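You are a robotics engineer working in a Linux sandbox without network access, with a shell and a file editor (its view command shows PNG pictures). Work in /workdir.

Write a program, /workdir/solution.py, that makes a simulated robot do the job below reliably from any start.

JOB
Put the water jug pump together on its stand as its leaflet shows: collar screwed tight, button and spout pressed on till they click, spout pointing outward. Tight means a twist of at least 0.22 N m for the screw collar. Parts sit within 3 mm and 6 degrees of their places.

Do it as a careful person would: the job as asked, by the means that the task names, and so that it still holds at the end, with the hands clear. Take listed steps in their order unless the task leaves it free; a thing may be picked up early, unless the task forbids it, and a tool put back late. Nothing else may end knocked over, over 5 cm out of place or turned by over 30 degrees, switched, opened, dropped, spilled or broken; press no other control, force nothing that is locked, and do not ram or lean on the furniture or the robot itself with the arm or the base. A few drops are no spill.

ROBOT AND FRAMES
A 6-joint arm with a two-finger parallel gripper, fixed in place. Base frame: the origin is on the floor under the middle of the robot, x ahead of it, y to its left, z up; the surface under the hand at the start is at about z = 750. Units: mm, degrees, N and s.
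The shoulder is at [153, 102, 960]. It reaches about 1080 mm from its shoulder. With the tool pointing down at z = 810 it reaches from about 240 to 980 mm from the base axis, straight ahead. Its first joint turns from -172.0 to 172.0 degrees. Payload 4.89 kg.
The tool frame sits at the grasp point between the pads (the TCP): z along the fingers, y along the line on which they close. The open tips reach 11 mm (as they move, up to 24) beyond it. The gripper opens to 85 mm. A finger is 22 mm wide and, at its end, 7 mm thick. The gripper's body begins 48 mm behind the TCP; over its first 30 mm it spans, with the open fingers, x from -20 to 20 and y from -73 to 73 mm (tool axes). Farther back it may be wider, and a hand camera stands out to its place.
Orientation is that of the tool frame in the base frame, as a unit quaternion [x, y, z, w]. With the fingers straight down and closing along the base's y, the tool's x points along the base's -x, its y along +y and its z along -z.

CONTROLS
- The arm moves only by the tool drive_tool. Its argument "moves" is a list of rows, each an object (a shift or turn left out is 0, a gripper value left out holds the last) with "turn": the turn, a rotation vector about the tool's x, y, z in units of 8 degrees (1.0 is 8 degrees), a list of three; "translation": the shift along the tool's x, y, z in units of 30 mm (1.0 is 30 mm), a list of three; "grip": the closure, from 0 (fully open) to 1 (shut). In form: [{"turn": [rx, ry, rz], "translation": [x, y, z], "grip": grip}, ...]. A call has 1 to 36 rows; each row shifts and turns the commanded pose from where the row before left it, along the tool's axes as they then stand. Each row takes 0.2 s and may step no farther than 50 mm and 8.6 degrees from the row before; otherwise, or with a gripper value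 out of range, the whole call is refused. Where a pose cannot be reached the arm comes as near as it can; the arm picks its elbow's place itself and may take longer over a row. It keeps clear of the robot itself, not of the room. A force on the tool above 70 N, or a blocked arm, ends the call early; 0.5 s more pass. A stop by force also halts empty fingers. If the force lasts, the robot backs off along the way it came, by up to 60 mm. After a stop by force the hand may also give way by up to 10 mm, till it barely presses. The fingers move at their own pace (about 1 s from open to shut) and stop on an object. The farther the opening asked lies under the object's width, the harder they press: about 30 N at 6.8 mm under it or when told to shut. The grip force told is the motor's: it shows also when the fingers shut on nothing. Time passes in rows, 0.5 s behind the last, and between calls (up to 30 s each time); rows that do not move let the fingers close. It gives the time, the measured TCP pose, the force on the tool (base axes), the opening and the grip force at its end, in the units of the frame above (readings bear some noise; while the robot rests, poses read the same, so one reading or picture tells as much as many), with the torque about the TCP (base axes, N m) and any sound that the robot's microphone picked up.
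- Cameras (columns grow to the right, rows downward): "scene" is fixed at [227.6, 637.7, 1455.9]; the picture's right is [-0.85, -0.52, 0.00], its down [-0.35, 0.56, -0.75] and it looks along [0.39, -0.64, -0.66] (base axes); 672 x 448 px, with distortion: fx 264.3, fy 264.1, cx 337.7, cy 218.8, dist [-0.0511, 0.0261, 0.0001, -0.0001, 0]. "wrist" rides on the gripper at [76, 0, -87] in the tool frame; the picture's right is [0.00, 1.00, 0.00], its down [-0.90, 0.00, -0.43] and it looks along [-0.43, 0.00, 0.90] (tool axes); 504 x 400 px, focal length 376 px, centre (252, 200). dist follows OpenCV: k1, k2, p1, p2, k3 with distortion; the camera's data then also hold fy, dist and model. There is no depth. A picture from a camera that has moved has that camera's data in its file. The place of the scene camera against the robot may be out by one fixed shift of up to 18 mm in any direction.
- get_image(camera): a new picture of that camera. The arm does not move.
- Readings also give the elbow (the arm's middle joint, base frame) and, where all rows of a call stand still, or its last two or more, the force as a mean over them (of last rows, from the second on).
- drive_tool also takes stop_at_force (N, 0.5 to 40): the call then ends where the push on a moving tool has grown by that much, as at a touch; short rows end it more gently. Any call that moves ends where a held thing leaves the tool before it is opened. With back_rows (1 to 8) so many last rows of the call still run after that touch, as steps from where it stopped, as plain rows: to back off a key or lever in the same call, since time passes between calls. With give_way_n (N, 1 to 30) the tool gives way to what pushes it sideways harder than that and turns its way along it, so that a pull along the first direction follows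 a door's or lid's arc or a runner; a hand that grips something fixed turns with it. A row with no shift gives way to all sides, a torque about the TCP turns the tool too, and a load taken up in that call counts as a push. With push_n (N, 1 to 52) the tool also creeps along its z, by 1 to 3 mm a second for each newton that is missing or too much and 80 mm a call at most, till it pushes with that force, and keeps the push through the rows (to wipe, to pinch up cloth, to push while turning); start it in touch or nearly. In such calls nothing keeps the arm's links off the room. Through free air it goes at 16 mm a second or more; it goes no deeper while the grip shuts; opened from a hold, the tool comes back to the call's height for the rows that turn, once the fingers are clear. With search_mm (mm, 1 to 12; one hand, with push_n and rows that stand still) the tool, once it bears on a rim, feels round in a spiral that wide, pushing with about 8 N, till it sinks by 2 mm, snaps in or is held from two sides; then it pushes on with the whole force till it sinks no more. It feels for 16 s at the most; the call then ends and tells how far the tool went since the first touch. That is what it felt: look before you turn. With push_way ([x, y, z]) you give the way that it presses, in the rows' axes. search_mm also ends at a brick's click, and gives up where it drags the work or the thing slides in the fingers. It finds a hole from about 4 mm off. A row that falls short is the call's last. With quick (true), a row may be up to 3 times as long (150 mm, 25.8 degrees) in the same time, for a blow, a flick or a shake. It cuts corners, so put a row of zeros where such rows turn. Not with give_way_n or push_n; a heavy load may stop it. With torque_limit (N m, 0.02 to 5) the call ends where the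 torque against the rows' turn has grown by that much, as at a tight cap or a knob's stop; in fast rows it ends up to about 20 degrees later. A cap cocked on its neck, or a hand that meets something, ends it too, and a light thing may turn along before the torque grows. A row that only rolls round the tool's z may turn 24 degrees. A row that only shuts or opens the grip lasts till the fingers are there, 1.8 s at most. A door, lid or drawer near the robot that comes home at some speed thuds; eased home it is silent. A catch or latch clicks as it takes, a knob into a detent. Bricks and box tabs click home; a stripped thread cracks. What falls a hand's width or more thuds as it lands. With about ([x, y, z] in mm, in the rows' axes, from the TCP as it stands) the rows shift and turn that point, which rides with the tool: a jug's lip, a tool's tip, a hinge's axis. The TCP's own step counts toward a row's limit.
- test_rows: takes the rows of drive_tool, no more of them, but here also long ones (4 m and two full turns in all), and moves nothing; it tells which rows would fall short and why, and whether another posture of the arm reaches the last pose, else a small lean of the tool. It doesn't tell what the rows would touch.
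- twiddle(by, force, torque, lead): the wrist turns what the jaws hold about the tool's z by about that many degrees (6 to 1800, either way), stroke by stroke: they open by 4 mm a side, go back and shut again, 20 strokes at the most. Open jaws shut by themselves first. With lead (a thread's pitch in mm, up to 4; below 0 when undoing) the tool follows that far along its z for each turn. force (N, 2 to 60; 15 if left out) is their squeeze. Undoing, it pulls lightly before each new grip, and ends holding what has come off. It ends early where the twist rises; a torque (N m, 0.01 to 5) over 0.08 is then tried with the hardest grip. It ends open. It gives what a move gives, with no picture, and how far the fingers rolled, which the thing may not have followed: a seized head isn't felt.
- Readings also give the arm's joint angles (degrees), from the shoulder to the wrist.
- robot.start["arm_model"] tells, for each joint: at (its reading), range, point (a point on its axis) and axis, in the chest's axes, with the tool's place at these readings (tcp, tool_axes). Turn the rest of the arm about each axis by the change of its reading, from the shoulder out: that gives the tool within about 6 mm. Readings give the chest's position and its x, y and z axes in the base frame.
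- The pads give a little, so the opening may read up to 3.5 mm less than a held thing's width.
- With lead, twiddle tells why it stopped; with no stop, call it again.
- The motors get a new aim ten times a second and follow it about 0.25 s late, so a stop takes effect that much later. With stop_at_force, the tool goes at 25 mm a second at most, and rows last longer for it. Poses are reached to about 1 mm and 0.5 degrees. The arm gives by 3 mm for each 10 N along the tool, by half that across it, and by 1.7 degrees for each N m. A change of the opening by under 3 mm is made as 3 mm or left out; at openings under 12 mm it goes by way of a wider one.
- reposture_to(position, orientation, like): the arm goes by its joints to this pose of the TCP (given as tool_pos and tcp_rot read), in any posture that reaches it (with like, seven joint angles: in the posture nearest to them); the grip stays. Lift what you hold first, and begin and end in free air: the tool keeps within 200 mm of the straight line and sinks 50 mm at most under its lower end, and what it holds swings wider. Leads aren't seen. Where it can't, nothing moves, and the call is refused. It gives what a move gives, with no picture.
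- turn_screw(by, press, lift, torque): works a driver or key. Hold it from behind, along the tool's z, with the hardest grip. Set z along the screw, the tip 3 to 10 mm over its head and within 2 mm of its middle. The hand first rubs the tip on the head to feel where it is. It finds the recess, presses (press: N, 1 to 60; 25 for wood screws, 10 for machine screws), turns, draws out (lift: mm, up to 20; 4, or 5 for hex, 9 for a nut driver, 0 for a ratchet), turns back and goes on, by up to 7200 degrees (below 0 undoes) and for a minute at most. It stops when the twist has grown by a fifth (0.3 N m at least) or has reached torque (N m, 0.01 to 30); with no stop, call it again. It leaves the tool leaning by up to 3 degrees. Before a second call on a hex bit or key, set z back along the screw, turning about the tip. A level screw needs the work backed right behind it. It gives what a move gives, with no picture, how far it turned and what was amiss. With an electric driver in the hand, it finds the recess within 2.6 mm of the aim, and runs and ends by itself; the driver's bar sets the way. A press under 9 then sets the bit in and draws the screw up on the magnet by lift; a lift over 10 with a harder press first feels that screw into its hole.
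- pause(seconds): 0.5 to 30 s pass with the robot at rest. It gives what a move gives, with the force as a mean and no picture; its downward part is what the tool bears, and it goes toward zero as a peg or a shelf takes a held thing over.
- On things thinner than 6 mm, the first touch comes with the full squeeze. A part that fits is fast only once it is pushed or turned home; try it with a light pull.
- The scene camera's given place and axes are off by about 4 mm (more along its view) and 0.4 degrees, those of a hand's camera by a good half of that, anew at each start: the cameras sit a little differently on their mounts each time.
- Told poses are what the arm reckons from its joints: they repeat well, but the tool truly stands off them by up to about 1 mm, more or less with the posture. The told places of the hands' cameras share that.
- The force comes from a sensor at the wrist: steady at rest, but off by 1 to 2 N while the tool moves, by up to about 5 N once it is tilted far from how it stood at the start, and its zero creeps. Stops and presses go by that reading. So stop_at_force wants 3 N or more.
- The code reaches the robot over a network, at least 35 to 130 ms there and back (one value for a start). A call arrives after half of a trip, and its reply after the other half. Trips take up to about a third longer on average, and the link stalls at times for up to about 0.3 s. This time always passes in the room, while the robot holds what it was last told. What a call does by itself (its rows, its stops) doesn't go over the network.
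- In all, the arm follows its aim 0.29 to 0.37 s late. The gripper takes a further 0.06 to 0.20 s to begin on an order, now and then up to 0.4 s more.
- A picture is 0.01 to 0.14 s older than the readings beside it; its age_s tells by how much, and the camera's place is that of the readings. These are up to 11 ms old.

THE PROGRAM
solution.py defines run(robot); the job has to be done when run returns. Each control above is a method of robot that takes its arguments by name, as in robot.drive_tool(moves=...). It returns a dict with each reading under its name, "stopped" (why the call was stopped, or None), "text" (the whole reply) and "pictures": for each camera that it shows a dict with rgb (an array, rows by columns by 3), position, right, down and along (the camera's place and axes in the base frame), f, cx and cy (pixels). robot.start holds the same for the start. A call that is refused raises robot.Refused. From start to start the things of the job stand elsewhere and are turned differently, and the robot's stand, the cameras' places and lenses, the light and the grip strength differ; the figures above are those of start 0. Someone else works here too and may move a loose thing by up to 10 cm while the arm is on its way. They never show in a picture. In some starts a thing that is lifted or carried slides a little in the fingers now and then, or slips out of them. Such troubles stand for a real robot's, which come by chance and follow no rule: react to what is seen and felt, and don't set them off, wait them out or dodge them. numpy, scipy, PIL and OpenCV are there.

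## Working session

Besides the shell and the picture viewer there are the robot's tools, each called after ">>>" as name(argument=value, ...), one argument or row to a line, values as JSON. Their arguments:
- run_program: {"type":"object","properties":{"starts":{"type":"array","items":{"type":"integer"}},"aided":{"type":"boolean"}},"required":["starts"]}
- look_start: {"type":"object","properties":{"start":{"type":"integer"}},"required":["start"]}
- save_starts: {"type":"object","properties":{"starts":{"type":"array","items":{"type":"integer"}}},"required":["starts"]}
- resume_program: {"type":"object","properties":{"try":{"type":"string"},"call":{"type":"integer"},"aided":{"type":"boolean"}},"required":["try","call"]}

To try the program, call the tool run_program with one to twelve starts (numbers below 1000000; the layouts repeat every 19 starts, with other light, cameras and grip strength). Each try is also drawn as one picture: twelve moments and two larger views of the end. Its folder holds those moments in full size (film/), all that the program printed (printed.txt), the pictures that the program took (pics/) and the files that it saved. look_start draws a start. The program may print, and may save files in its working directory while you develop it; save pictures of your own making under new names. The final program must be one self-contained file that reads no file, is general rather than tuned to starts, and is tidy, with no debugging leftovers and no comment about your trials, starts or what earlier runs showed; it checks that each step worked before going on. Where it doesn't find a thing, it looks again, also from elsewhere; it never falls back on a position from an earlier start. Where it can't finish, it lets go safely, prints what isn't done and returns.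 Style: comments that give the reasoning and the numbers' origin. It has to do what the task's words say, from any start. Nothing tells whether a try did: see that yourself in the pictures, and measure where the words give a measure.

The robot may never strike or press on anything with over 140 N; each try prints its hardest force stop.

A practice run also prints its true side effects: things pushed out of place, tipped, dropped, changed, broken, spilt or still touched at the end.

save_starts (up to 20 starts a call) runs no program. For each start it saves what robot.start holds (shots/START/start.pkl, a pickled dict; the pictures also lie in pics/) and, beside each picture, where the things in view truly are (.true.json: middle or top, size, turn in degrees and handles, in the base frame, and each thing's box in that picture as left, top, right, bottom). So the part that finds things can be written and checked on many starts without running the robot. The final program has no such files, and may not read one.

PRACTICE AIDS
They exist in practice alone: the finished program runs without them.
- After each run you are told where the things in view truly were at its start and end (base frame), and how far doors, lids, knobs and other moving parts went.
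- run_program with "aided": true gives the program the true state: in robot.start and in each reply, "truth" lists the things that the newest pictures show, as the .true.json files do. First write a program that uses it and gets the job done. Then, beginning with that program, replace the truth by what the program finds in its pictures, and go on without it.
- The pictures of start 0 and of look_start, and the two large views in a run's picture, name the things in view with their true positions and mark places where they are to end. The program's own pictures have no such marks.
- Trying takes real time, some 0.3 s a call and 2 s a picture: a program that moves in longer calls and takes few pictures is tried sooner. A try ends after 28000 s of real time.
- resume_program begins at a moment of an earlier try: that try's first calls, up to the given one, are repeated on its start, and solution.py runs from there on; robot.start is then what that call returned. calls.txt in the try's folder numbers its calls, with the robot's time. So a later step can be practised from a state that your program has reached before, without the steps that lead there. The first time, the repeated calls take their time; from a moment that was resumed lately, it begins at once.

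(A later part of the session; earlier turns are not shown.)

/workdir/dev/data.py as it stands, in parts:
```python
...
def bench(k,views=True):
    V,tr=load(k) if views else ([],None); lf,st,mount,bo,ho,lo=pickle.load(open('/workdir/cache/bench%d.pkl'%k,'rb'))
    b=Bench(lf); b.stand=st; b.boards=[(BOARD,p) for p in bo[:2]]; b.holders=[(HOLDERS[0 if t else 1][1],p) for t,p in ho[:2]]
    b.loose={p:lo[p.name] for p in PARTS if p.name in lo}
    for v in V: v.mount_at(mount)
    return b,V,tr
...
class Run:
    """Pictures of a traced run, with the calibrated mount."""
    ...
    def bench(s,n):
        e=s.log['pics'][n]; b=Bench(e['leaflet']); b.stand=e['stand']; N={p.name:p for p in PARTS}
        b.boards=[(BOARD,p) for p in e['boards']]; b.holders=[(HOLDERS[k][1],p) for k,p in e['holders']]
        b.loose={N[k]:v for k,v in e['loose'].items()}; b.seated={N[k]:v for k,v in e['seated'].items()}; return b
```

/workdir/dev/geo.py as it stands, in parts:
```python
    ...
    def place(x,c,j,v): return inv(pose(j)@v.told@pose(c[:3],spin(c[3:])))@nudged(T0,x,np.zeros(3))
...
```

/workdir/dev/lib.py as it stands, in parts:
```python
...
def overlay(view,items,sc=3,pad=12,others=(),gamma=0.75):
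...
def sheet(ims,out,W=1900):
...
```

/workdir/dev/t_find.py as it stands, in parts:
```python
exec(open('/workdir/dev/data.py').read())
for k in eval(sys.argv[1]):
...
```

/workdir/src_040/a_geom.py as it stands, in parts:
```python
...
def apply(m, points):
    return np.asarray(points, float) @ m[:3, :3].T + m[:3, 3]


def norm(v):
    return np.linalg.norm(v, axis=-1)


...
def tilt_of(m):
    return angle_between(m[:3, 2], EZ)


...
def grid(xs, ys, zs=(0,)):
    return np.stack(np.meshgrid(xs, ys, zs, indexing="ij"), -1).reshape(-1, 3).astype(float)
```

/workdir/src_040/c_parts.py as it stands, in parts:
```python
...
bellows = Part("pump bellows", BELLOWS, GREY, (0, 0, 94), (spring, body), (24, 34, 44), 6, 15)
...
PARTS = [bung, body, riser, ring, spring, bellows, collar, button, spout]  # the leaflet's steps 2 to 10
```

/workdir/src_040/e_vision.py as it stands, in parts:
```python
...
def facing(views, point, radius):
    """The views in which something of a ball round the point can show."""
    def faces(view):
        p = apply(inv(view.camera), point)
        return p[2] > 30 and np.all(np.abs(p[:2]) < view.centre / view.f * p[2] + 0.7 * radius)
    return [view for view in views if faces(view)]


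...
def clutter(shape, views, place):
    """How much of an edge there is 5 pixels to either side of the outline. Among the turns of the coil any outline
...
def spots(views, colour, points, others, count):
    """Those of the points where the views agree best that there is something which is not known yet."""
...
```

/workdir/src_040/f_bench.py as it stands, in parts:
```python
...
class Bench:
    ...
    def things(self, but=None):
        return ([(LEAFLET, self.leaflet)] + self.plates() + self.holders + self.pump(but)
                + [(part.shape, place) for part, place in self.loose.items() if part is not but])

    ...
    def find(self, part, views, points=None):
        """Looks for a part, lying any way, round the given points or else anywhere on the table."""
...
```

```bash
cd /workdir && cat src/i_job.py
```

```text
# ---------------------------------------------------------------------------
# The job.
# ---------------------------------------------------------------------------
TIGHT = 0.42  # N m; about twice what is asked, as the reading scatters by 0.05
SEATED = 2.4  # a part is down if it stands less than this above its seat: the task's 3 mm less the measuring error
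PUSHES = (12, 18, 24, 30, 38, 46, 52)  # N; rising to the most that the arm gives, so as to use no more than is needed


class Job:
    def __init__(self, robot):
        self.arm = Arm(robot)
        self.bench = None
        self.grip = None  # what is in the fingers
        self.screwed = False
        self.last_seen = {}  # for a part that has gone astray, a point to look at first
        self.patterns = cycle(((0, 0), (60, 35), (-60, -35)))  # shift and turn of a survey's views

    # ----- getting about -----

    def check_grip(self):
        """The squeeze may fail for a moment. The part then falls, or is caught again in some other pose."""
        arm, bench, grip = self.arm, self.bench, self.grip
        if grip and ("left the tool" in str(arm.reply["stopped"]) or not arm.squeezes or abs(arm.gap - grip.width) > 4):
            arm.drive([{}] * 5)
            if arm.squeezes:
                grip.width = arm.gap
                raise Trouble(f"the {grip.part.name} slid in the fingers")
            arm.open_to(grip.width + 3)
            self.grip, goal = None, bench.goal(grip.part)
            self.last_seen[grip.part] = np.array([*arm.tcp[:2, 3], TABLE + 30])
            if norm((arm.tcp @ grip.held - goal)[:2, 3]) < 25:  # it may have fallen into place, so look there first
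                bench.seated[grip.part] = inv(bench.stand) @ goal
            raise Trouble(f"the {grip.part.name} slipped out of the fingers")

    def go(self, *path, **options):
        """A move that should meet nothing."""
        arrived = self.arm.move(*path, **{"step": 30 if self.grip else 45, **options})
        self.check_grip()
        if not arrived:
            raise Trouble(f"a move ended early ({self.arm.reply['stopped'] or 'out of reach'})")

    def feel(self, goal, step=3):
        """Goes slowly till it touches or is there; gives the distance that was left.
        The stop comes 0.3 s late, which adds about 5 N for each mm of step."""
        self.arm.move(goal, step=step, stop_at_force=4)
        self.check_grip()
        return norm((goal - self.arm.tcp)[:3, 3])

    def way_to(self, goals):
        """The first of the goals to which there is a free way, and that way. A part is carried low, in case it slips;
        the empty hand clears every loose part. The pump gets a wide berth, as someone may shift the stand by 10 cm."""
        arm, bench = self.arm, self.bench
        terrain = bench.terrain()
        if bench.stand is not None:
            disc = grid(*[np.arange(-110, 111, 2)] * 2)
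            terrain.add(disc[norm(disc) <= 110] + [*bench.stand[:2, 3], bench.crest() - 8])
        all_known = self.grip and len(bench.loose) + len(bench.seated) + 1 >= len(PARTS)
        load = self.grip.points if self.grip else np.zeros((0, 3))
        for goal in goals:
            with suppress(Trouble):
                return goal, route(terrain, arm.aim, goal, arm.gap, load, TABLE + (30 if all_known else 115))
        raise Trouble("no free way")

    def travel(self, goals):
        """Up, across and down to the first of the goals that can be reached, which it gives."""
        goal, path = self.way_to(goals)
        for leg in (path[:1], path[1:], [goal]):
            if not alike(self.arm.aim, leg[-1], 1, 1):
                self.go(*leg)
        return goal

    def look_at(self, point, distance, turn=0):
        self.travel(sights(self.bench.terrain(), self.arm.mount, point, distance, turn))
        if not self.grip and self.arm.gap < FULL_GAP - 4:
            self.arm.open_to(FULL_GAP)
        return self.arm.look()

    def look_round(self, point, distance=190):
        """Two views of a point, 110 degrees apart; the one nearer to the hand's present turn first."""
        first = 55 if posture(self.arm.aim, lenient=True)[0][3] < 0 else -40
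        return [self.look_at(point, distance, turn) for turn in (first, -first)]

    # ----- finding things -----

    def find_leaflet(self):
        """Looks round from high up until the leaflet shows, and then straight at it to make sure."""
        arm = self.arm
        bearing = outward(arm.aim[:3, 3])
        open_air = Terrain(upright(spin(EZ * bearing) @ [1100, 0, TABLE], bearing - 90), [])

        def glance(ahead, towards):
            wrist = SHOULDER + spin(EZ * bearing) @ [ahead, 0, 290]
            tcp = pose(wrist, spin(EZ * towards) @ spin(-EY * 43) @ DOWN) @ pose(EZ * HAND)
            self.go(*route(open_air, arm.aim, tcp, arm.gap, np.zeros((0, 3)), TABLE))
            return arm.look()

        for ahead, aside in product((400, 330, 470), (0, 45, -45, 90, -90)):
            with suppress(Trouble):
                view = glance(ahead, bearing + aside)
                match = find_leaflet(view)
                if match.share > 0.3:
                    second = glance(ahead, heading((match.place - view.camera)[:3, 3]) + 5)
                    match = fit(LEAFLET, [view, second], best([match, find_leaflet(second)]).place, FLAT)
                    if match.share > SURE and has_prints(second, match.place):
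                        return match.place
        raise Trouble("the leaflet is not in sight")

    def survey(self):
        """Two rows of views over the table, from other places than the last time."""
        shift, turn = next(self.patterns)
        points = [(x + shift, -375 - abs(shift), 0) for x in range(-400, 401, 200)]
        points += [(x - shift, -150, 0) for x in range(380, -381, -190)]
        views = []
        for point in apply(self.bench.leaflet, points):
            try:
                views.append(self.look_at(point, 390, turn))
            except Trouble:
                self.check_grip()
        return views

    def explore(self):
        """Finds everything on the table, and where the camera truly sits on the hand."""
        arm = self.arm
        bench = self.bench = Bench(self.find_leaflet())
        views = self.survey()
        bench.stand = bench.find_stand(views).place
        for _ in range(4):
            close = [self.look_at(bench.stand[:3, 3] + 50 * EZ, 300)]
            bench.stand = bench.find_stand(close).place
            close += [self.look_at(bench.stand[:3, 3] + 50 * EZ, 190, turn) for turn in (-65, 0, 65)]
            share, stand, mount = calibrate(close, bench.stand, arm.told_mount)
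            if share > 0.6:  # four views that agree reach 0.7 or more
                break
        else:
            raise Trouble("the stand is not in sight")
        bench.stand, arm.mount = stand, mount
        for view in views:
            view.mount_at(mount)
        bench.leaflet = fit(LEAFLET, views, bench.leaflet, FLAT).place
        bench.find_boards(views)
        bench.find_parts(views)

    def find_stand(self, views, others=()):
        """Tracks the stand: in these views, else from higher up, else in a survey. Gives how far it has gone."""
        bench = self.bench
        with suppress(Trouble):
            return bench.follow_stand(views, others)
        view = self.look_at(bench.stand[:3, 3] + 60 * EZ, 350)
        try:
            bench.follow_stand([view], self.load(view))
        except Trouble:
            match = bench.find_stand(self.survey())
            if match.share < SURE:
                raise
            bench.stand = match.place
        return np.inf

    def look_closely(self, part, sure):
        """Two close views of a loose part, if they show it where it is thought to be; else it is struck out."""
        bench = self.bench
        middle = apply(bench.loose[part], part.shape.middle)
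        try:
            views = self.look_round(middle)
        finally:
            place = bench.loose.pop(part)
        match = best([bench.turned(part, views, bench.judge(part, views, place)), bench.find(part, views, [middle])])
        if match.share < sure:
            return None
        bench.loose[part] = match.place
        bench.review(views)
        return views

    def locate(self, part):
        """Finds a loose part and gives two close views of it. If it is not where it was, it is looked for from higher
        up, and then all over the table. The table's edge can fit a tube's outline by nearly a half, so a weak
        match is taken only when a survey has brought no better one. The coil's wire always shows weakly."""
        bench, near = self.bench, self.last_seen.pop(part, None)
        if part in bench.loose:
            near = apply(bench.loose[part], part.shape.middle)
        for attempt in range(10):
            with suppress(Trouble):
                views = part in bench.loose and self.look_closely(part, SURE if part is spring or attempt > 1 else 0.5)
                if views:
                    return views
            with suppress(Trouble):
                views = self.survey() if attempt % 3 or near is None else self.look_round(near, 340)
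                match = bench.find(part, views)
                if match.share > 0.24:  # worth a closer look
                    bench.loose[part] = match.place
        raise Lost(f"the {part.name} is not in sight")

    # ----- taking, bringing and letting go -----

    def load(self, view):
        return [(self.grip.part.shape, view.tool @ self.grip.held)] if self.grip else []

    def take(self, part):
        """Closes the fingers on a loose part, after a last look from just above it."""
        arm, bench = self.arm, self.bench
        views = self.locate(part)
        terrain, goal = bench.terrain(part), bench.goal(part)
        _, grip, tcp, opening = grasp(part, bench.loose[part], goal, terrain)
        for _ in range(3):
            if grip is None:
                break
            arm.open_to(opening)
            self.travel([tcp @ pose(-EZ * STAND_OFF)])
            view = arm.look()
            alone = bench.judge(part, [view], bench.loose[part], spread=(1, 1, 1, 2, 2, 2), reaches=(4, 2, 2))
            together = bench.judge(part, views + [view], bench.loose[part])
            if min(alone.share, together.share) < 0.8 * SURE:
                raise Trouble(f"the {part.name} is no longer where it was")
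            bench.loose[part], planned = together.place, (tcp, opening)
            _, grip, tcp, opening = grasp(part, together.place, goal, terrain, near=arm.aim)
            if grip and alike(tcp, planned[0], 10, 17):
                break
        if grip is None:
            self.drag(part)
            raise Trouble(f"the {part.name} was hemmed in")
        if abs(opening - planned[1]) > 3:
            arm.open_to(opening)
        self.go(tcp @ pose(-EZ * (STAND_OFF - 10)))
        if self.feel(tcp) > 3:
            self.go(arm.aim @ pose(-EZ * STAND_OFF), step=15)
            raise Trouble(f"the fingers met something on their way to the {part.name}")
        arm.open_to(grip.width - 8)  # the full squeeze
        if abs(arm.gap - grip.width) > 4 or not arm.squeezes:
            arm.open_to(opening)
            self.go(arm.aim @ pose(-EZ * STAND_OFF), step=15)
            raise Trouble(f"the fingers did not close on the {part.name}")
        del bench.loose[part]
        landed = (inv(arm.tcp) @ tcp)[:3, 3] * [1, 0, 1]  # along y the closing fingers have centred it
        own_turn = heading((inv(tcp @ grip.held) @ together.place)[:3, 0])
        self.grip = Grip(part, pose(landed) @ grip.held @ upright((0, 0, 0), own_turn), arm.gap)

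    def lift(self):
        """Raises the part just taken. The spout leans by 2 degrees in its holder; drawn out so, it can wedge and
        take the light board along. So it is set upright first, and a look tells whether the holder has stayed."""
        arm, holder = self.arm, HOLDERS[1][1]
        place = arm.aim @ self.grip.held
        socketed = self.grip.part is spout and tilt_of(place) < 8
        if socketed:
            nipple = pose(apply(place, 6 * EZ))
            self.go(nipple @ pose(turn=swing(place[:3, 2], EZ)) @ inv(nipple) @ arm.aim)
        start = arm.aim
        self.go(raised(start, 22), step=3 if socketed else 6)
        if socketed:
            view = arm.look()
            stayed, came = (fit(holder, [view], pose((*place[:2, 3], TABLE + up)), (1, 1, 2, 3, 3, 0.01),
                                reaches=(6, 4, 2, 2), others=self.load(view)) for up in (0, 21))
            if came.share > max(stayed.share, SURE):
                self.feel(start)
                self.release()
                raise Trouble("the spout stuck in its holder")

    def drag(self, part):
        """Draws a part 40 mm towards open table, with the shut finger tips resting on it."""
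        arm, terrain = self.arm, self.bench.terrain(part)
        skin = apply(self.bench.loose[part], part.shape.skin)
        top = skin[(skin[:, 2] - 0.3 * norm((skin - skin.mean(0))[:, :2])).argmax()]  # high, and near its middle
        shift = min((spin(EZ * turn) @ [40, 0, 0] for turn in range(0, 360, 15)),
                    key=lambda shift: sum(terrain.height(skin + share * shift, side).mean()
                                          for share, side in ((0.3, 2), (1, 8), (1, 20))))
        for lean, roll in product((0, 20, -20), (0, 45, -45, 90, -90)):
            tcp = pose(top, attitude(outward(top), lean, 0, roll)) @ pose(-EZ * tip_reach(0))
            clear = all(hand_lack(terrain, end, 0) < 0 for end in (tcp, pose(shift) @ tcp))
            if clear and strain(terrain, tcp) < np.inf:
                arm.open_to(0)
                self.travel([raised(tcp, 12)])
                self.feel(raised(tcp, -3), 1)
                arm.move(pose(shift) @ arm.aim, step=2, push_n=3)
                self.go(raised(arm.aim, 30), step=10)
                return

    def regard(self):
        """Measures how the held part sits in the fingers; gives the view, or None if that does not show."""
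        view = self.arm.look()
        held = in_fingers(self.grip, view, self.bench.things())
        self.grip.sag = 40 * (held is None)
        if held is None:
            return None
        self.grip.held = held
        return view

    def release(self):
        """Lets go and backs off along the fingers; gives the part's place."""
        arm, grip = self.arm, self.grip
        place, self.grip = arm.tcp @ grip.held, None
        self.bench.loose[grip.part] = place
        arm.open_to(grip.width + RELEASE)
        self.go(arm.aim @ pose(-EZ * STAND_OFF), step=12)
        return place

    def set_down(self):
        """Puts what is held on a free patch of the table, feeling its way down till the part or the hand is there."""
        tcp = self.travel(raised(tcp, 35) for tcp in parking(self.grip, self.bench, self.arm.aim))
        self.feel(raised(tcp, hand_lack(self.bench.terrain(), tcp, self.grip.width + RELEASE)), 1.5)
        self.release()

    def line_up(self, part, high):
        """Brings the held part over its goal, either above the whole pump or just above where it enters, and measures
        there how it sits in the fingers and where the stand is. Tells whether it is in line; None if it can't be."""
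        def plan():
            terrain = bench.terrain()
            way = delivery(self.grip, bench.goal(part, 0), terrain, arm.aim)
            if way:
                points = apply(way[1], self.grip.points)
                entry = max(terrain.lack(points, 4), way[2]) + 6
                return way[1], max(entry, bench.crest() + 14 - points[:, 2].min()) if high else entry

        arm, bench = self.arm, self.bench
        before = plan()
        if before is None:
            return None
        if high:
            self.travel([raised(*before)])
        elif self.feel(raised(*before)) > 2:
            return False
        view = self.regard()
        if view is None:
            return None
        if self.find_stand([view], self.load(view)) > 3:
            return False
        after = plan()
        return after and alike(before[0], after[0], 4, 4)

    def lower(self, part):
        """Goes from the part's first host straight down to its last. Where it catches on a rim,
        it tries again from points all round, 1.3 and then 2.4 mm off. Tells whether it got there."""
        arm, bench = self.arm, self.bench
        ways = [delivery(self.grip, bench.goal(part, host), bench.terrain(), arm.aim) for host in (0, -1)]
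        if None in ways:
            return False
        (_, first, _), (_, tcp, lift) = ways
        top = raised(first, arm.aim[2, 3] - first[2, 3])
        end = raised(tcp, lift + 1 if lift > 1 else -12)
        self.go(top)
        around = [spin(EZ * turn) @ EX * off for off in (1.3, 2.4) for turn in (0, 180, 60, 240, 120, 300)]
        for shift in [(0, 0, 0)] + around:
            if any(shift):
                back = raised(arm.aim, 3)
                self.go(back, pose(shift) @ between(top, end, (top[2, 3] - back[2, 3]) / (top[2, 3] - end[2, 3])))
            self.feel(end, 1)
            if arm.tcp[2, 3] - tcp[2, 3] < lift + 3.5 + part.doubt:
                return lift > 1 or bool(arm.reply["stopped"])  # with nothing under it, it has missed
        return False

    def insert(self, part):
        """Brings the held part onto its goal; tells whether it could."""
        tries = 0
        for _ in range(7):
            ready = self.line_up(part, high=True) and self.line_up(part, high=False)
            if ready and self.lower(part):
                return True
            tries += bool(ready)
            if ready is None or tries == 2:
                break
            self.go(raised(self.arm.aim, 10), step=5)
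        return False

    # ----- checking and driving home -----

    def inspect(self, part):
        """Looks at a part that has been put on. Gives how far it stands above its seat; None if it is out of line."""
        bench = self.bench
        if part not in bench.seated:
            turn = heading((inv(bench.stand) @ bench.loose.pop(part, bench.stand))[:3, 0])
            bench.seated[part] = inv(bench.stand) @ bench.goal(part) @ upright((0, 0, 0), turn)
        for _ in range(3):
            views = self.look_round(apply(bench.stand @ part.seat, part.shape.middle))
            if self.find_stand(views) < 3:
                break
        # Little of a seated part shows, so it is taken to stand upright unless a lean fits plainly better.
        start = bench.stand @ upright(bench.seated[part][:3, 3], heading(bench.seated[part][:3, 0]))
        match = best(bench.judge(part, views, raised(start, up), spread=(2, 2, 3, 0.03, 0.03, 12), reaches=(6, 4, 2, 2))
                     for up in (0, 4, 8, 13, -4))
        leaning = bench.turned(part, views, bench.judge(part, views, match.place if match.count else start))
        if leaning.merit > (1.2 if part.shape.round else 1.05) * match.merit + 0.1:
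            match = leaning
        place = inv(bench.stand) @ (match.place if match.share > SURE else start)
        aside = norm(apply(inv(part.seat) @ place, part.shape.middle * EZ)[:2])
        askew = tilt_of(place) > 7 or part is body and abs(heading(place[:3, 0])) > 6
        if match.share < SURE or askew or aside > 4.5 or place[2, 3] < part.seat[2, 3] - 4.5:
            del bench.seated[part]
            bench.loose[part] = bench.stand @ place
            return None
        bench.seated[part] = place
        for host in {body, bellows} & set(bench.seated) - {part}:
            match = fit(host.shape, views, bench.stand @ bench.seated[host], (1, 1, 0.5, 0.5, 0.5, 2),
                        reaches=(4, 2, 2), others=bench.pump(host))
            if match.share > SURE:
                bench.seated[host] = inv(bench.stand) @ match.place
        return place[2, 3] - part.seat[2, 3]

    def reach_over(self, tcp, gap):
        """Brings the empty hand over a pose given in the stand's frame, and checks that the stand has stayed."""
        arm, bench = self.arm, self.bench
        for _ in range(4):
            goal = bench.stand @ tcp
            self.travel([raised(goal, max(bench.crest() + 14 + tip_reach(0) - goal[2, 3], 14))])
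            if self.find_stand([arm.look()]) < 3:
                arm.open_to(gap)
                return bench.stand @ tcp
        raise Trouble("the stand does not stay")

    def over(self, part, height, roll):
        """A pose in the stand's frame with the fingers pointing down the axis of a seated part."""
        point = self.bench.stand @ [*apply(self.bench.seated[part], part.shape.middle * EZ)[:2], height, 1]
        turret = posture(pose(point[:3], DOWN), lenient=True)[0][0]
        return inv(self.bench.stand) @ pose(point[:3], attitude(turret, 0, 0, roll))

    def press(self, part, forces=()):
        """Sets the finger tips on a seated part and pushes; gives how far above its seat they then feel it."""
        arm = self.arm
        height = part.seat[2, 3] + part.shape.skin[:, 2].max() + tip_reach(part.straddle)
        home = self.reach_over(self.over(part, height, 0), part.straddle)
        self.go(raised(home, max(self.bench.seated[part][2, 3] - part.seat[2, 3], part.proud) + 8), step=15)
        self.feel(raised(home, -4), 1)
        if forces:
            self.push(forces)
            self.go(raised(arm.aim, 4))
            self.feel(raised(home, -4), 1)
        high = arm.tcp[2, 3] - home[2, 3]
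        self.bench.seated[part][2, 3] = part.seat[2, 3] + high
        self.go(raised(arm.aim, 30), step=10)
        return high

    def push(self, forces):
        """Pushes along the fingers with one force after the other, until it clicks."""
        floor = self.arm.tcp[2, 3] - 30  # what gives way farther than that has nothing under it
        for force in forces:
            if not self.arm.clicked and self.arm.tcp[2, 3] > floor:
                self.arm.drive([{}] * 6, push_n=force)
        self.arm.drive([{}] * 6, push_n=1)  # lets the arm spring back

    def screw(self):
        """Turns the collar down in half turns, following its thread with a light push, and then tightens it
        in small steps. The tips stay 9 mm above the collar's seat, so that the palm clears the bellows."""
        arm = self.arm
        start = self.reach_over(self.over(collar, collar.seat[2, 3] + 9 + tip_reach(58), -100), 72)
        if self.feel(start) > 3:
            self.go(raised(arm.aim, 80), step=15)
            raise Trouble("the fingers met something on their way to the collar")
        twist = 0
        for _ in range(10):  # the thread has two and a half turns
            idle = arm.torque
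            arm.open_to(50)
            if not 55 < arm.gap < 62:
                break
            self.screwed = True
            if not arm.roll(180, 36, push_n=4, torque_limit=0.15):
                for _ in range(20):
                    arm.roll(1.5, 1)
                    twist = arm.torque - idle
                    if twist > TIGHT:
                        break
            if twist > TIGHT:
                # The body has 2.5 degrees of play each way in the fork; turning back by that and by
                # what the arm has given (1.7 degrees for each N m) leaves the outlet in the middle.
                arm.roll(-2.5 - 1.7 * twist, 2)
                break
            arm.open_to(72)
            back = -posture(arm.aim, lenient=True)[0][3] - 100
            self.go(raised(arm.aim, start[2, 3] - arm.aim[2, 3]))
            arm.roll(back, int(abs(back) / 20) + 1)
            self.go(start)
        arm.open_to(72)
        self.go(raised(arm.aim, 80), step=15)
        return twist > TIGHT

    # ----- the steps -----

    @property
    def fast(self):
        """Whether the part in work may be locked to the pump, so that lifting it would lift the pump."""
        return self.screwed or self.arm.clicked

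    def put_on(self, part):
        """Takes a loose part and lets it go in its place; tells whether it could."""
        if not self.grip:
            self.take(part)
            self.lift()
        if not (self.regard() and self.insert(part)):
            self.set_down()
            return False
        if part is spout:
            self.push_spout()
        self.release()
        return True

    def push_spout(self):
        """Pushes the spout home if it points outward and the tips are straight above its shoulder, to bear on it."""
        held = self.grip.held
        outward_to = heading((inv(self.bench.stand) @ self.arm.tcp @ held)[:3, 0])
        if abs(outward_to) < 4 and held[2, 2] < -0.96 and norm(held[:2, 3]) < 12 and held[2, 3] > tip_reach(0) + 27:
            self.push(PUSHES)

    def correct_spout(self):
        """Takes the spout where it stands, turns it outward as far as this grip allows, and pushes it home."""
        arm, bench = self.arm, self.bench
        bench.loose[spout] = bench.stand @ bench.seated.pop(spout)
        self.take(spout)
        place = arm.aim @ self.grip.held
        terrain, turned = bench.terrain(), pose(place[:3, 3], bench.stand[:3, :3])
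        count = int(norm(turn_of(inv(place) @ turned)) / 4) + 1
        path = (between(place, turned, (k + 1) / count) @ inv(self.grip.held) for k in range(count))
        self.go(*takewhile(lambda tcp: hand_lack(terrain, tcp, arm.gap + RELEASE) <= 0 and posture(tcp), path))
        self.push_spout()
        self.release()
        self.inspect(spout)

    def fit(self, part):
        """One try at a step of the leaflet, from whatever state the last one left; tells whether it is done."""
        arm, bench = self.arm, self.bench
        if self.fast and self.grip:
            self.release()
        if not (self.fast or part in bench.seated or self.put_on(part)):
            return False
        high = self.inspect(part)
        if high is None:
            return False
        if part is collar:
            return self.screw() and self.press(collar) < SEATED
        if part is button:
            high = self.press(button, PUSHES)
        elif part is spout:
            if not arm.clicked or abs(heading(bench.seated[spout][:3, 0])) > 2.5:
                self.correct_spout()
                return False
        elif part is spring:
            high -= part.doubt
        elif high > SEATED:
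            high = self.press(part, (10,))
        if high < SEATED and (arm.clicked or not part.proud):
            return True
        if not self.fast:
            bench.loose[part] = bench.stand @ bench.seated.pop(part)
        return False

    def step(self, part):
        self.screwed = self.arm.clicked = False
        return self.retry(lambda: self.fit(part), 14)

    def retry(self, step, tries):
        for _ in range(tries):
            try:
                if step() is not False:
                    return True
            except (Trouble, self.arm.robot.Refused) as trouble:
                print("Trying again:", trouble)
            except Lost as trouble:
                print("Giving up:", trouble)
                break
        return False

    def leave(self):
        """Puts down what is still held and takes the hand well away from the pump."""
        if self.grip:
            self.retry(self.release if self.fast else self.set_down, 2)
        bench = self.bench
        if bench and bench.stand is not None:
            self.retry(lambda: self.travel(sights(bench.terrain(), self.arm.mount, bench.stand[:3, 3], 480, 0)), 2)


def run(robot):
    job, left = Job(robot), list(PARTS)
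    if job.retry(job.explore, 3):
        while left and job.step(left[0]):
            left.pop(0)
    job.leave()
    print("Not done: " + ", ".join(part.name for part in left) if left else "The pump is together.")
```

```bash
cd /workdir && cat runs/041_start151/trace.txt | head -120; cat runs/041_start151/printed.txt; cat dev/trace.py dev/build.sh dev/brief.sh
```

```text
   0   0    0 > explore 
   6   3    2   find_leaflet  [867.2  79.5 750. ] t0.0 y-90
  27  13    2   survey  10
  37  17   19   find valve ring 0.00 
  37  17   33   find pump bellows 0.40 [721.6 155.9 813.5] t172.9 y-180
  37  17   41   find pump spring 0.30 [722.4 -76.2 763.3] t60.7 y-5
  37  17   48 explore  stand [605.9  90.3 749.9] t0.0 y-92 mount [-0.7 -1.   0.2] boards 2 missing ['valve ring', 'pump spring']
  37  17   48 > fit neck bung
  44  19   48   locate neck bung [740.4 451.3 749.8] t0.3 y-60 ERR [-0.5  0.3 -0.2] tilt 0/0
  52  20   49   take neck bung gap 52.8 force 32 slant 0 pose [24. -0.  0.  6.]
  54  21   49   in_fingers [-0.4  0.2 -0.2] [ 0.1 -0.3  0. ] 0.90 ERR [-0.7  0.3  0.5] tilt 0/0
  58  22   49   in_fingers [ 0.2 -0.  -0.2] [0.1 0.1 0. ] 0.85 ERR [-0.5  0.5  0.2] tilt 0/0
  60  23   49   in_fingers [-0. -0. -0.] [0. 0. 0.] 0.85 ERR [-1.   0.5  0.4] tilt 0/0
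  62  23   49   insert neck bung True at [-0.2  0.3 61. ] t0.1 y-43
  70  25   49   inspect neck bung -0.3 [-0.4  0.1 56.7] t0.0 y-43 ERR [-1.1  0.7 -0.4] tilt 0/0
  70  25   49 fit neck bung True
  70  25   49 > fit pump body
  75  27   52   locate pump body [647.6 329.6 757.9] t0.2 y-4 ERR [-0.4 -0.1  0.3] tilt 0/0
  82  28   55   take pump body gap 49.6 force 32 slant 0 pose [18. -0.  0. -8.]
  84  28   55   drive  False tcp [647.3 329.3 839. ] F [-0.4, 0.7, 0.0] T [-0.11, -0.06, -0.01] gap 40.0/0.0 stopped in row 1: the held thing left the tool; the commande []
  85  28   55 ! fit pump body Trouble('the pump body slipped out of the fingers')
  85  28   55 > fit pump body
  96  32   59   locate pump body [630.5 315.2 757.8] t0.2 y6 ERR [-0.5  0.3  0.2] tilt 0/0
 104  33   60   take pump body gap 49.6 force 32 slant 0 pose [17. -0.  0. -4.]
 106  34   60   in_fingers [0.4 0.2 0.5] [ 0.2  2.5 -0.1] 0.71 ERR [-0.3 -1.4  0.6] tilt 3/3
 110  35   60   in_fingers [-0.1  0.9  0. ] [-0.1  0.1 -2.6] 0.85 ERR [-0.5 -0.   0.4] tilt 0/0
 112  36   60   in_fingers [ 0. -0. -0.] [-0.  0.  0.] 0.83 ERR [-0.5  0.5  0.7] tilt 0/0
 114  36   60   drive 4 False tcp [606.4  89.6 850.8] F [-0.4, 1.0, 0.3] T [-0.12, -0.05, 0.0] gap 49.2/30.8 stopped in row 36: the force on the tool changed by as much  []
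 114  36   60   insert pump body True at [ 1.7  1.1 43.9] t0.3 y0
 121  38   62   inspect pump body 0.1 [ 1.   0.8 43.1] t0.0 y0 ERR [-1.2  0.4 -0.5] tilt 0/0
 121  38   62 fit pump body True
 121  38   62 > fit riser tube
 126  40   62   locate riser tube [365.4 259.  750. ] t0.4 y-0 ERR [-0.4  0.2  0. ] tilt 0/0
 133  41   63   take riser tube gap 12.0 force 23 slant 0 pose [21. -0. -0. -4.]
 135  42   64   in_fingers [-0.3  0.1 -0.2] [-0.1  0.4  0. ] 0.78 ERR [-0.8 -0.1  0.6] tilt 0/0
 139  43   64   in_fingers [ 0.  -0.  -0.1] [ 0.1 -0.3 -0. ] 0.79 ERR [-0.6  0.   0.6] tilt 0/0
 141  44   64   in_fingers [0. 0. 0.] [0. 0. 0.] 0.82 ERR [-0.3  0.2  0.4] tilt 0/0
 144  44   64   insert riser tube True at [ 1.   0.7 40.9] t0.3 y77
 152  46   64   inspect riser tube 0.2 [ 0.8  1.1 32.2] t0.0 y77 ERR [-1.1  0.4  0.1] tilt 0/0
 152  46   64 fit riser tube True
 152  46   64 > fit valve ring
 173  56   65   survey  10
 180  58   66   locate valve ring [527.8 222.7 755. ] t28.1 y-165 ERR [-0.5 -0.5  0.2] tilt 28/29
 188  59   66   take valve ring gap 22.1 force 35 slant 0 pose [13. 28. -5.  9.]
 190  60   67   in_fingers [ 0.2  0.1 -0.9] [-0.  -0.2  0. ] 0.87 ERR [-1.2 -0.2  0.8] tilt 29/28
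 194  61   67   in_fingers [ 0.2  0.  -0.3] [-0.  -0.1  0. ] 0.77 ERR [-0.8  0.4  1.1] tilt 0/0
 196  62   67   in_fingers [-0.1  0.   0. ] [ 0.  -0.2  0. ] 0.80 ERR [-1.2  0.4  1.2] tilt 0/0
 198  62   67   insert valve ring True at [ 0.4  0.8 94.8] t0.2 y-90
 206  64   67   inspect valve ring 0.2 [ 0.3  0.6 81.2] t0.0 y-90 ERR [-0.8  0.2  0.1] tilt 0/0
 206  64   67 fit valve ring True
 206  64   67 > fit pump spring
 228  74   68   survey  10
 228  74   75   find pump spring 0.34 [724.4 -85.3 761.9] t63.7 y20
 235  76   77   find pump spring 0.32 [720.8 -73.9 764.2] t67.9 y127
 259  86   77   survey  10
 259  86   88   find pump spring 0.28 [ 668.5 -165.4  753.3] t13.5 y119
 265  88   89   find pump spring 0.34 [ 668.5 -163.8  749.9] t10.3 y153
 286  98   90   survey  10
 286  98   97   find pump spring 0.35 [695.3 646.9 756.3] t44.3 y100
 293 100   97   find pump spring 0.14 [682.2 656.3 759.5] t87.9 y37
 315 110   98   survey  10
 315 110  105   find pump spring 0.31 [687.6 364.6 757.9] t19.1 y89
 320 112  106   find pump spring 0.27 [679.5 373.9 770.7] t24.3 y-74
 341 122  106   survey  10
 341 122  115   find pump spring 0.30 [719.2 -70.5 766. ] t62.1 y47
 348 124  116   find pump spring 0.22 [722.7 -72.5 766.2] t86.6 y108
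 371 134  116   survey  10
 371 134  123   find pump spring 0.31 [ 667.7 -165.2  759.8] t18.9 y-122
 376 136  125   find pump spring 0.29 [ 675.  -169.3  756.9] t19.5 y125
 397 146  126   survey  10
 397 146  134   find pump spring 0.29 [ 673.2 -168.9  764.9] t20.1 y-109
 402 148  135   find pump spring 0.28 [ 676.1 -170.3  755.8] t23.0 y120
 424 158  136   survey  10
 424 158  146   find pump spring 0.31 [729.4 -70.5 760.3] t67.6 y-21
 431 160  148   find pump spring 0.24 [723.7 -72.8 761.3] t69.6 y-4
 452 170  149   survey  10
 452 170  155   find pump spring 0.33 [690.4 647.  754.8] t44.9 y50
 459 172  156   find pump spring 0.14 [692.5 657.3 758.9] t89.6 y4
 480 182  156   survey  10
 480 182  163   find pump spring 0.32 [712.9 -83.9 770.7] t71.2 y35
 480 182  163   ! locate pump spring Lost('the pump spring is not in sight')
 480 182  163   ! take pump spring Lost('the pump spring is not in sight')
 480 182  163 ! fit pump spring Lost('the pump spring is not in sight')
 482 182  163 end
Trying again: the pump body slipped out of the fingers
Giving up: the pump spring is not in sight
Not done: pump spring, pump bellows, screw collar, press button, pump spout


# ===== development wrapper =====
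import time as _time, pickle as _pickle, traceback as _tb
np.set_printoptions(precision=1,suppress=True,linewidth=200)
_S={'pic':0,'call':0,'truth':{},'depth':0,'t0':_time.process_time()}
_F=open('trace.txt','w')
def _p(*a): print('%4d %3d %4.0f'%(_S['call'],_S['pic'],_time.process_time()-_S['t0']),'  '*_S['depth']+' '.join(str(x) for x in a),file=_F,flush=True)
def _d(T): return '%s t%.1f y%.0f'%(T[:3,3],tilt_of(T),heading(T[:3,0]))
def _e(part,place):
    t=_S['truth'].get(part.name)
    return '' if t is None else 'ERR %s tilt %.0f/%d'%(apply(place,part.shape.middle)-t['centre'],tilt_of(place),t['tilt'])
def _wrap(cls,name,after=None,enter=False):
    f=getattr(cls,name)
    def g(self,*a,**k):
        tag=name+' '+' '.join(x.name if isinstance(x,Part) else str(x) for x in list(a)+list(k.values()) if isinstance(x,(Part,bool,int,float,tuple)))
        if enter: _p('>',tag); _S['depth']+=1
        try: r=f(self,*a,**k)
        except Exception as e:
            _S['depth']-=enter; _p('!',tag,repr(e)); raise
        _S['depth']-=enter
        if after: 
            s=after(self,r,*a,**k)
            if s is not None: _p(tag,s)
        return r
    setattr(cls,name,g)
def _drive(self,r,rows,**k):
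    _S['call']+=1; R=self.reply; heard=[l for l in R['text'].split('\n') if l.startswith('heard') or 'out of reach' in l]
    if not r or heard or 'push_n' in k or (len(rows)==1 and 'turn' in rows[0] and 'translation' not in rows[0]):
        return '%s tcp %s F %s T %s gap %s/%s %s %s'%(r,self.tcp[:3,3],R['wrist_force'],R['ft_torque'],R['finger_gap'],R['gripper_force'],(R['stopped'] or '')[:60],heard)
_wrap(Arm,'drive',_drive)
def _look(self):
    r=self.robot.get_image(camera='wrist'); _S['pic']+=1; _S['call']+=1
    _S['truth'].update({t['name']:t for t in r.get('truth',[])})
    j=_S['job']; b=j.bench; e=dict(gap=self.gap,truth=dict(_S['truth']),held=j.grip and (j.grip.part.name,j.grip.held.copy(),j.grip.width))
    if b: e.update(leaflet=b.leaflet,stand=b.stand,boards=[p for _,p in b.boards],holders=[(int(s is HOLDERS[1][1]),p) for s,p in b.holders],loose={p.name:v.copy() for p,v in b.loose.items()},seated={p.name:v.copy() for p,v in b.seated.items()})
    _L['pics'][_S['pic']]=e; _L.update(told=self.told_mount,mount=self.mount,stand=b and b.stand)
    return View(r['pictures']['wrist'],self.gap,self.told_mount,self.mount)
Arm.look=_look
_L={'pics':{}}
_wrap(Job,'__init__',lambda s,r,*a:_S.update(job=s))
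_wrap(Job,'find_leaflet',lambda s,r:_d(r))
_wrap(Job,'explore',lambda s,r:'stand %s mount %s boards %d '%(_d(s.bench.stand),(s.arm.mount-s.arm.told_mount)[:3,3],len(s.bench.boards))+'missing %s'%[p.name for p in PARTS if p not in s.bench.loose],True)
_wrap(Job,'survey',lambda s,r,*a:len(r))
_wrap(Job,'fit',lambda s,r,p:r,True)
_wrap(Job,'locate',lambda s,r,p:_d(s.bench.loose[p])+' '+_e(p,s.bench.loose[p]))
_wrap(Job,'take',lambda s,r,p:'gap %.1f force %.0f slant %.0f pose %s'%(s.arm.gap,s.arm.reply['gripper_force'],angle_between(s.grip.held[:3,2],-EZ),posture(s.arm.aim,True)[0].round()))
_wrap(Job,'line_up',lambda s,r,p,high:r if not r else None)
_wrap(Job,'insert',lambda s,r,p:'%s at %s'%(r,_d(inv(s.bench.stand)@s.arm.tcp@s.grip.held)))
_wrap(Job,'inspect',lambda s,r,p:'%s %s'%(None if r is None else round(r,1),_d(s.bench.seated[p])+' '+_e(p,s.bench.stand@s.bench.seated[p]) if p in s.bench.seated else 'loose '+_d(inv(s.bench.stand)@s.bench.loose[p])+_e(p,s.bench.loose[p])))
_wrap(Job,'drag',lambda s,r,p:'',True); _wrap(Job,'set_down',lambda s,r:'',True); _wrap(Job,'press',lambda s,r,*a:r,True); _wrap(Job,'screw',lambda s,r:r,True); _wrap(Job,'correct_spout',lambda s,r:r,True)
_wrap(Bench,'follow_stand',lambda s,r,*a:'gone %.1f'%r if r>1 else None)
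_wrap(Bench,'find',lambda s,r,p,*a:'%.2f %s'%(r.share,_d(r.place) if r.count else '') if r.share<0.45 else None)
_in=in_fingers
def in_fingers(grip,view,others):
    r=_in(grip,view,others); m=grip.part.shape.middle
    if r is None: _p('in_fingers None'); return r
    _p('in_fingers',apply(r,m)-apply(grip.held,m),turn_of(r@inv(grip.held)),'%.2f'%fit(grip.part.shape,[view],view.tool@r,(.1,)*6,reaches=(2,)).share,_e(grip.part,view.tool@r)); return r
_run=run
def run(robot):
    try: _run(robot)
    except Exception: _tb.print_exc(file=__import__('sys').stdout); raise
    finally: _pickle.dump(_L,open('log.pkl','wb'))
    _p('end')
#!/bin/bash
cd /workdir
if [ "$1" = final ]; then cat src/[a-z]_*.py > solution.py; else cat src/[a-z]_*.py dev/trace.py > solution.py; fi
python3 -m py_compile solution.py && wc -l solution.py
#!/bin/bash
# the unusual lines of runs
for d in "$@"; do echo "== $d"; grep -hE "! |False$|None|set_down|gone [0-9]{2}|gone [3-9]|left the|missing \['|Not done|together|Traceback|Error| end$" $d/trace.txt $d/printed.txt | grep -v "drive 4 False" | grep -vE "! (take|locate|insert|line_up|set_down|inspect)|Trying|> " | cut -c1-170 | head -${N:-14}; done
```

```bash
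cd /workdir && cat src/c_parts.py && cat dev/lib.py dev/ed.py && cat > /tmp/q2.py <<'E'
exec(open('/workdir/dev/data.py').read())
run='041_start151'; R=Run(run)
V=[R(i) for i in range(4,14)]; b=R.bench(18); e=R.log['pics'][17]
for p in PARTS: print(p.name, e['truth'].get(p.name))
t=e['truth']['pump bellows']; ph=b.loose.pop(bellows)
print('phantom clutter',clutter(bellows.shape,V,ph))
m=b.find(bellows,V,[np.array(t['centre'])]); print(m.share,m.count,m.place[:3,3],tilt_of(m.place),clutter(bellows.shape,V,m.place))
everywhere = apply(b.leaflet, grid(range(-570, 571, 6), range(-760, 100, 6), (15, 45)))
S=np.array(spots(V,bellows.colour,everywhere,b.things(bellows),24)); d=norm((S-t['centre'])[:,:2]); print('  spot rank',d.argmin(),d.min()); print(S.round())
ims=[overlay(v,[(bellows.shape,m.place)],sc=4,pad=30) for v in facing(V,np.array(t['centre']),10)]
ims+=[overlay(v,[(bellows.shape,ph)],sc=4,pad=30) for v in facing(V,ph[:3,3],10)]
sheet(ims,'/workdir/pics/a.png')
E
OMP_NUM_THREADS=1 python3 /tmp/q2.py
```

```text
# ---------------------------------------------------------------------------
# The things of the job. Sizes were measured in close pictures, to about 0.2 mm.
# Each part's z runs up its axis from its foot; x points to the pump's outlet.
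# ---------------------------------------------------------------------------
def bar(half_width, z0, z1):
    return [(-half_width, z0), (half_width, z0), (half_width, z1), (-half_width, z1)]


def coil():
    """Nine right-hand turns, of which the first and the last lie nearly flat."""
    turns = np.arange(0, 9, 1 / 32)
    z = np.interp(turns, [0, 1, 8, 9], [0.7, 1.9, 63.1, 64.3])
    return np.c_[13.5 * np.cos(2 * np.pi * turns), 13.5 * np.sin(2 * np.pi * turns), z]


PRONG = [(19.1, 24), (19.1, 80), (10.8, 80), (7.85, 75.4), (7.85, 58)]
FOLDS = 13.1 + 8.1 * np.arange(5)


def printed(*corners):
    """A closed outline on the leaflet's face, from points (across, up the face)."""
    return np.array([(x, -97 + 0.483 * s, 5 + 0.875 * s) for x, s in corners + corners[:1]])


# The leaflet is an A3 tent card, x to its right, y to its back. It bears three dark pictures of the stand.
PRINTS = [printed((-172, 243), (-106, 226), (-130, 190), (-197, 207)), printed((29, 60), (94, 46), (72, 12), (9, 27)),
          printed((107, 77), (186, 77), (186, 15), (107, 15))]
LEAFLET = (Shape().prism([(-97, 0), (96, 0), (46.5, 265), (-97, 5)], -210, 210)
           .lines(*PRINTS[0]).lines(*PRINTS[1]).lines(*PRINTS[2]))
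BOARD = Shape().prism(bar(100, 0, 8), -100, 100)
# The two boards carry a holder each: its place on the board, and its shape.
HOLDERS = [(at, Shape().lathe([(6.5, 8), (13.8, 8), (13.8, top), (6.5, top)], [(13.8, top), (6.5, top), (13.8, 8)]))
           for at, top in (((-54, 49, 0), 40), ((-2, 54, 0), 28))]
STAND = (Shape()
         .lathe([(20.5, 24), (27.7, 24), (27.7, 62.4), (26, 65.2), (21.2, 65.2), (20.5, 62)],
                [(26, 65.2), (21.2, 65.2), (27.7, 62.4), (27.7, 24)])
         .prism(PRONG + [(-y, z) for y, z in PRONG[::-1]], 36.3, 48.5)
         .prism(bar(75, 0, 23.2), -79.8, 110.2))
BUNG = Shape().lathe([(8.8, 0), (18.3, 0), (19.8, 7.9), (26.8, 7.9), (26.8, 16), (8.8, 16)],
                     [(26.8, 16), (8.8, 16), (26.8, 7.9), (18.3, 0), (8.8, 0)])
BODY = (Shape()
        .lathe([(28.7, 0), (32.2, 0), (32.2, 29.4), (30.3, 34.9), (24.7, 34.9), (24.7, 45), (25.2, 46), (25.2, 57),
                (22.8, 57), (22.8, 34), (8, 34), (6.5, 32), (6.5, 28), (28.7, 28)],
               [(25.2, 57), (22.8, 57), (32.2, 0), (28.7, 0), (30.3, 34.9), (24.7, 34.9), (6.5, 32)])
        .lathe([(0, 17.7), (9.4, 17.7), (9.4, 40.8), (6.6, 40.8), (6.6, 22), (0, 22)],
               [(9.4, 40.8), (6.6, 40.8), (9.4, 17.7)], at=(64.8, 0, 0))
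        .prism(bar(6.7, 18.4, 25.8), 32, 56))
RISER = Shape().lathe([(0, 0), (5.2, 0), (6, 3), (6, 45.6), (11.1, 45.6), (11.1, 48.6), (6, 48.6), (6, 66),
                       (5, 68), (0, 68)],
                      [(3.6, 68), (11.1, 48.6), (11.1, 45.6), (5.2, 0)])
RING = Shape().lathe([(6.35, 0), (11.1, 0), (11.1, 14), (6.35, 14)], [(11.1, 14), (6.35, 14), (11.1, 0), (6.35, 0)])
SPRING = Shape().wire(coil())
BELLOWS = Shape().lathe([(18.9, 0), (19.3, 0), (21.3, 2), (21.3, 6), (24.6, 6), (24.6, 9), (17.6, 9)]
                        + [corner for z in FOLDS for corner in ((20.6, z), (17.6, z + 4))]
                        + [(17.6, 51), (18.9, 51), (18.9, 53.8), (4.9, 53.8), (4.9, 62.5), (4, 64), (0, 64),
                           (0, 49), (15.5, 49), (15.5, 3)],
                        [(19.1, 0), (24.6, 6), (24.6, 9), (18.9, 51), (18.9, 53.8), (3.8, 64)]
                        + [(20.6, z) for z in FOLDS])
COLLAR = Shape(rough=0.6).lathe([(26.8, 0), (28.95, 0), (28.95, 20), (21.1, 20), (21.1, 18), (26.8, 18)],
                                [(28.95, 20), (21.1, 20), (28.95, 0), (26.8, 0)])
BUTTON = Shape().lathe([(0, 0), (24.6, 0), (24.6, 14.8), (23, 16.3), (12, 18.3), (0, 19)],
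                       [(24.6, 0), (24.5, 14.8), (5.2, 0)])
SPOUT = (Shape()
         .lathe([(0, 0), (3.3, 0), (4.8, 2.3), (4.8, 12), (9, 12), (9, 32.1), (0, 32.1)],
                [(9, 12), (9, 32.1), (3.3, 0)])
         .pipe([(x, 0, z) for x, z in ((0, 32.1), (0, 60.4), (1, 66.1), (4, 71), (8.5, 74.6), (14, 76.3), (50, 81),
                                       (55.3, 80.7), (60.1, 78.7), (64, 75.1), (66.4, 70.5), (70.7, 57.4))], 5.1))


class Part:
    """One loose part.
    seat: where its foot ends up, in the stand's frame.
    hosts: the parts that guide it there, first to last.
    pinches: heights on its axis, or points, to grip it at, best first.
    drop: from how high it finds its own way to the seat.
    proud: how far above the seat it rests until it is screwed or pressed home.
    straddle: the opening at which the finger tips bear on its top.
    tip: the lean from which it falls back onto its foot; 0.7 of the angle at which it would balance.
    beds: for a part that is not round, the directions in it that can point down when it lies at rest.
    lean: how far the hand may lean as it brings the part; a leaning hand is about 1 mm less exact.
    doubt: how far its height may be misjudged; a coil looks much the same half a pitch higher and half a turn round."""

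    def __init__(self, name, shape, colour, seat, hosts, pinches, drop, tip, proud=0, straddle=0, beds=(),
                 reversible=False, lean=63, doubt=0):
        self.name, self.shape, self.colour, self.seat, self.hosts = name, shape, colour, pose(seat), hosts
        self.pinches = [pinch * EZ if np.isscalar(pinch) else pinch for pinch in pinches]
        self.drop, self.tip, self.proud = drop, tip, proud
        self.straddle, self.reversible, self.lean, self.doubt = straddle, reversible, lean, doubt
        self.beds = [unit(np.array(bed, float)) for bed in beds or ((0, 0, -1), (1, 0, 0))]
        # Orientations to try in a search, some 22 degrees apart: a fit finds its way from half of that.
        if shape.round:
            self.rests = [spin(EZ * yaw) @ spin(EY * tilt) for tilt in np.arange(0, 91 if reversible else 181, 22.5)
                          for yaw in np.linspace(0, 360, max(1, round(16 * np.sin(np.radians(tilt)))), endpoint=False)]
        else:
            self.rests = [spin(EZ * yaw) @ swing(bed, -EZ) for bed in self.beds for yaw in range(0, 360, 12)]


GREY, YELLOW, BLUE, RED = (128, 128, 128), (165, 133, 45), (48, 80, 122), (138, 60, 54)
bung = Part("neck bung", BUNG, YELLOW, (0, 0, 57), (), (9, 12), 6.5, 55, straddle=30)
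body = Part("pump body", BODY, BLUE, (0, 0, 43), (), (41, 47, 15), 8, 30, straddle=42,
            beds=((0, 0, -1), (0.36, 0.93, 0), (0.36, -0.93, 0), (0.01, 0, 1)))
riser = Part("riser tube", RISER, GREY, (0, 0, 32), (body,), (55, 59, 63, 31, 16), 32, 0)
ring = Part("valve ring", RING, RED, (0, 0, 81), (riser,), (11, 8), 17.5, 35, straddle=15, reversible=True)
spring = Part("pump spring", SPRING, GREY, (0, 0, 78), (ring,), (33, 42, 51), 12, 10, reversible=True, doubt=4.5)
bellows = Part("pump bellows", BELLOWS, GREY, (0, 0, 94), (spring, body), (24, 34, 44), 6, 15)
collar = Part("screw collar", COLLAR, BLUE, (0, 0, 87), (bellows, body), (8, 12), 3, 50, proud=8, straddle=46, lean=25)
button = Part("press button", BUTTON, RED, (0, 0, 148), (bellows,), (7, 10), 3, 52, proud=1.5, lean=25)
spout = Part("pump spout", SPOUT, GREY, (64.8, 0, 72.5), (body,), (37.2, 46, 53, 24, (32, 0, 78.6)), 6, 0, proud=1.5,
             beds=((0, 0, -1), (0, 1, 0), (0, -1, 0)))
PARTS = [bung, body, riser, ring, spring, bellows, collar, button, spout]  # the leaflet's steps 2 to 10
import glob,pickle,json,time,sys,os
for _f in sorted(glob.glob('/workdir/src/[a-z]_*.py')): exec(compile(open(_f).read(),_f,'exec'))
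def overlay(view,items,sc=3,pad=12,others=(),gamma=0.75):
    pts=[view.edges(s,inv(view.camera)@T,others)[1] for s,T in items]
    allp=np.concatenate(pts)
    if not len(allp): return np.zeros((50,50,3),np.uint8)
    lo=np.maximum(allp.min(0)-pad,0).astype(int); hi=(allp.max(0)+pad).astype(int)
    im=view.rgb[lo[1]:hi[1],lo[0]:hi[0],::-1]
    im=cv2.resize((255*(im/255.)**gamma).astype(np.uint8),None,fx=sc,fy=sc,interpolation=cv2.INTER_CUBIC)
    for k,uv in enumerate(pts):
        for p in uv: cv2.circle(im,tuple(np.round(((p-lo+0.5)*sc-0.5)*8).astype(int)),8,[(0,255,0),(255,0,255),(0,255,255)][k%3],-1,cv2.LINE_AA,3)
    return im[::-1,::-1].copy()
def sheet(ims,out,W=1900):
    rows=[[]]
    for i in ims:
        if sum(j.shape[1] for j in rows[-1])+i.shape[1]>W and rows[-1]: rows.append([])
        rows[-1].append(i)
    R=[]
    for r in rows:
        h=max(i.shape[0] for i in r); x=np.hstack([np.pad(i,((0,h-i.shape[0]),(0,0),(0,0))) for i in r]); R.append(x)
    w=max(r.shape[1] for r in R)
    cv2.imwrite(out,np.vstack([np.pad(r,((0,0),(0,w-r.shape[1]),(0,0))) for r in R]))
np.set_printoptions(precision=2,suppress=True,linewidth=160)
def edit(name,*pairs):
    p='/workdir/src/'+name; s=open(p).read()
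    for a,b in zip(pairs[::2],pairs[1::2]):
        assert s.count(a)==1,(name,s.count(a),a)
        s=s.replace(a,b)
    open(p,'w').write(s)
def between(name,a,b,new):
    p='/workdir/src/'+name; s=open(p).read(); i=s.index(a); j=s.index(b,i) if b else len(s)
    open(p,'w').write(s[:i]+new+s[j:])
neck bung {'name': 'neck bung', 'centre': [741.0, 451.0, 758.0], 'size': [53.0, 53.0, 16.0], 'yaw': 156.0, 'tilt': 0, 'foot_top_z': [750.0, 766.0]}
pump body {'name': 'pump body', 'centre': [669.0, 328.0, 786.0], 'size': [106.0, 64.0, 57.0], 'yaw': -5.0, 'tilt': 0, 'foot_top_z': [758.0, 815.0]}
riser tube {'name': 'riser tube', 'centre': [366.0, 259.0, 784.0], 'size': [22.0, 22.0, 68.0], 'yaw': 101.0, 'tilt': 0, 'foot_top_z': [750.0, 818.0]}
valve ring {'name': 'valve ring', 'centre': [525.0, 223.0, 761.0], 'size': [22.0, 22.0, 14.0], 'yaw': 98.0, 'tilt': 29, 'foot_top_z': [749.0, 773.0]}
pump spring {'name': 'pump spring', 'centre': [729.0, 147.0, 782.0], 'size': [30.0, 30.0, 65.0], 'yaw': 75.0, 'tilt': 0, 'foot_top_z': [750.0, 815.0]}
pump bellows {'name': 'pump bellows', 'centre': [757.0, -66.0, 782.0], 'size': [49.0, 49.0, 64.0], 'yaw': 107.0, 'tilt': 68, 'foot_top_z': [743.0, 820.0]}
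screw collar {'name': 'screw collar', 'centre': [607.0, -211.0, 768.0], 'size': [59.0, 59.0, 20.0], 'yaw': -65.0, 'tilt': 0, 'foot_top_z': [758.0, 778.0]}
press button {'name': 'press button', 'centre': [467.0, -330.0, 759.0], 'size': [49.0, 49.0, 19.0], 'yaw': 38.0, 'tilt': 0, 'foot_top_z': [750.0, 769.0]}
pump spout {'name': 'pump spout', 'centre': [670.0, -199.0, 808.0], 'size': [84.0, 18.0, 87.0], 'yaw': -90.0, 'tilt': 2, 'foot_top_z': [763.0, 854.0]}
phantom clutter 0.49182703045838655
0.6426165422798089 1129 [727.7  -74.83 771.15] 68.49614869221136 0.4815585451409793
  spot rank 1 23.6905189663304
[[ 730.  150.  765.]
 [ 734.  -60.  765.]
 [ 741.  -96.  765.]
 [ 694.  143.  795.]
 [ 698.  -67.  795.]
 [ 640. -176.  765.]
 [ 495.  205.  795.]
 [ 337.  634.  795.]
 [ 494.  -47.  795.]
 [ 647. -230.  765.]
 [ 498.   19.  765.]
 [ 604. -171.  795.]
 [ 940. -494.  795.]
 [ 479. -215.  765.]
 [ 737.  114.  765.]
 [ 735.  186.  765.]
 [ 671.  389.  765.]
 [ 658. -500.  795.]
 [ 475.  -11.  795.]
 [ 671. -200.  765.]
 [ 664. -140.  765.]
 [ 708.  377.  765.]
 [ 581. -237.  765.]
 [ 605.   99.  765.]]
```

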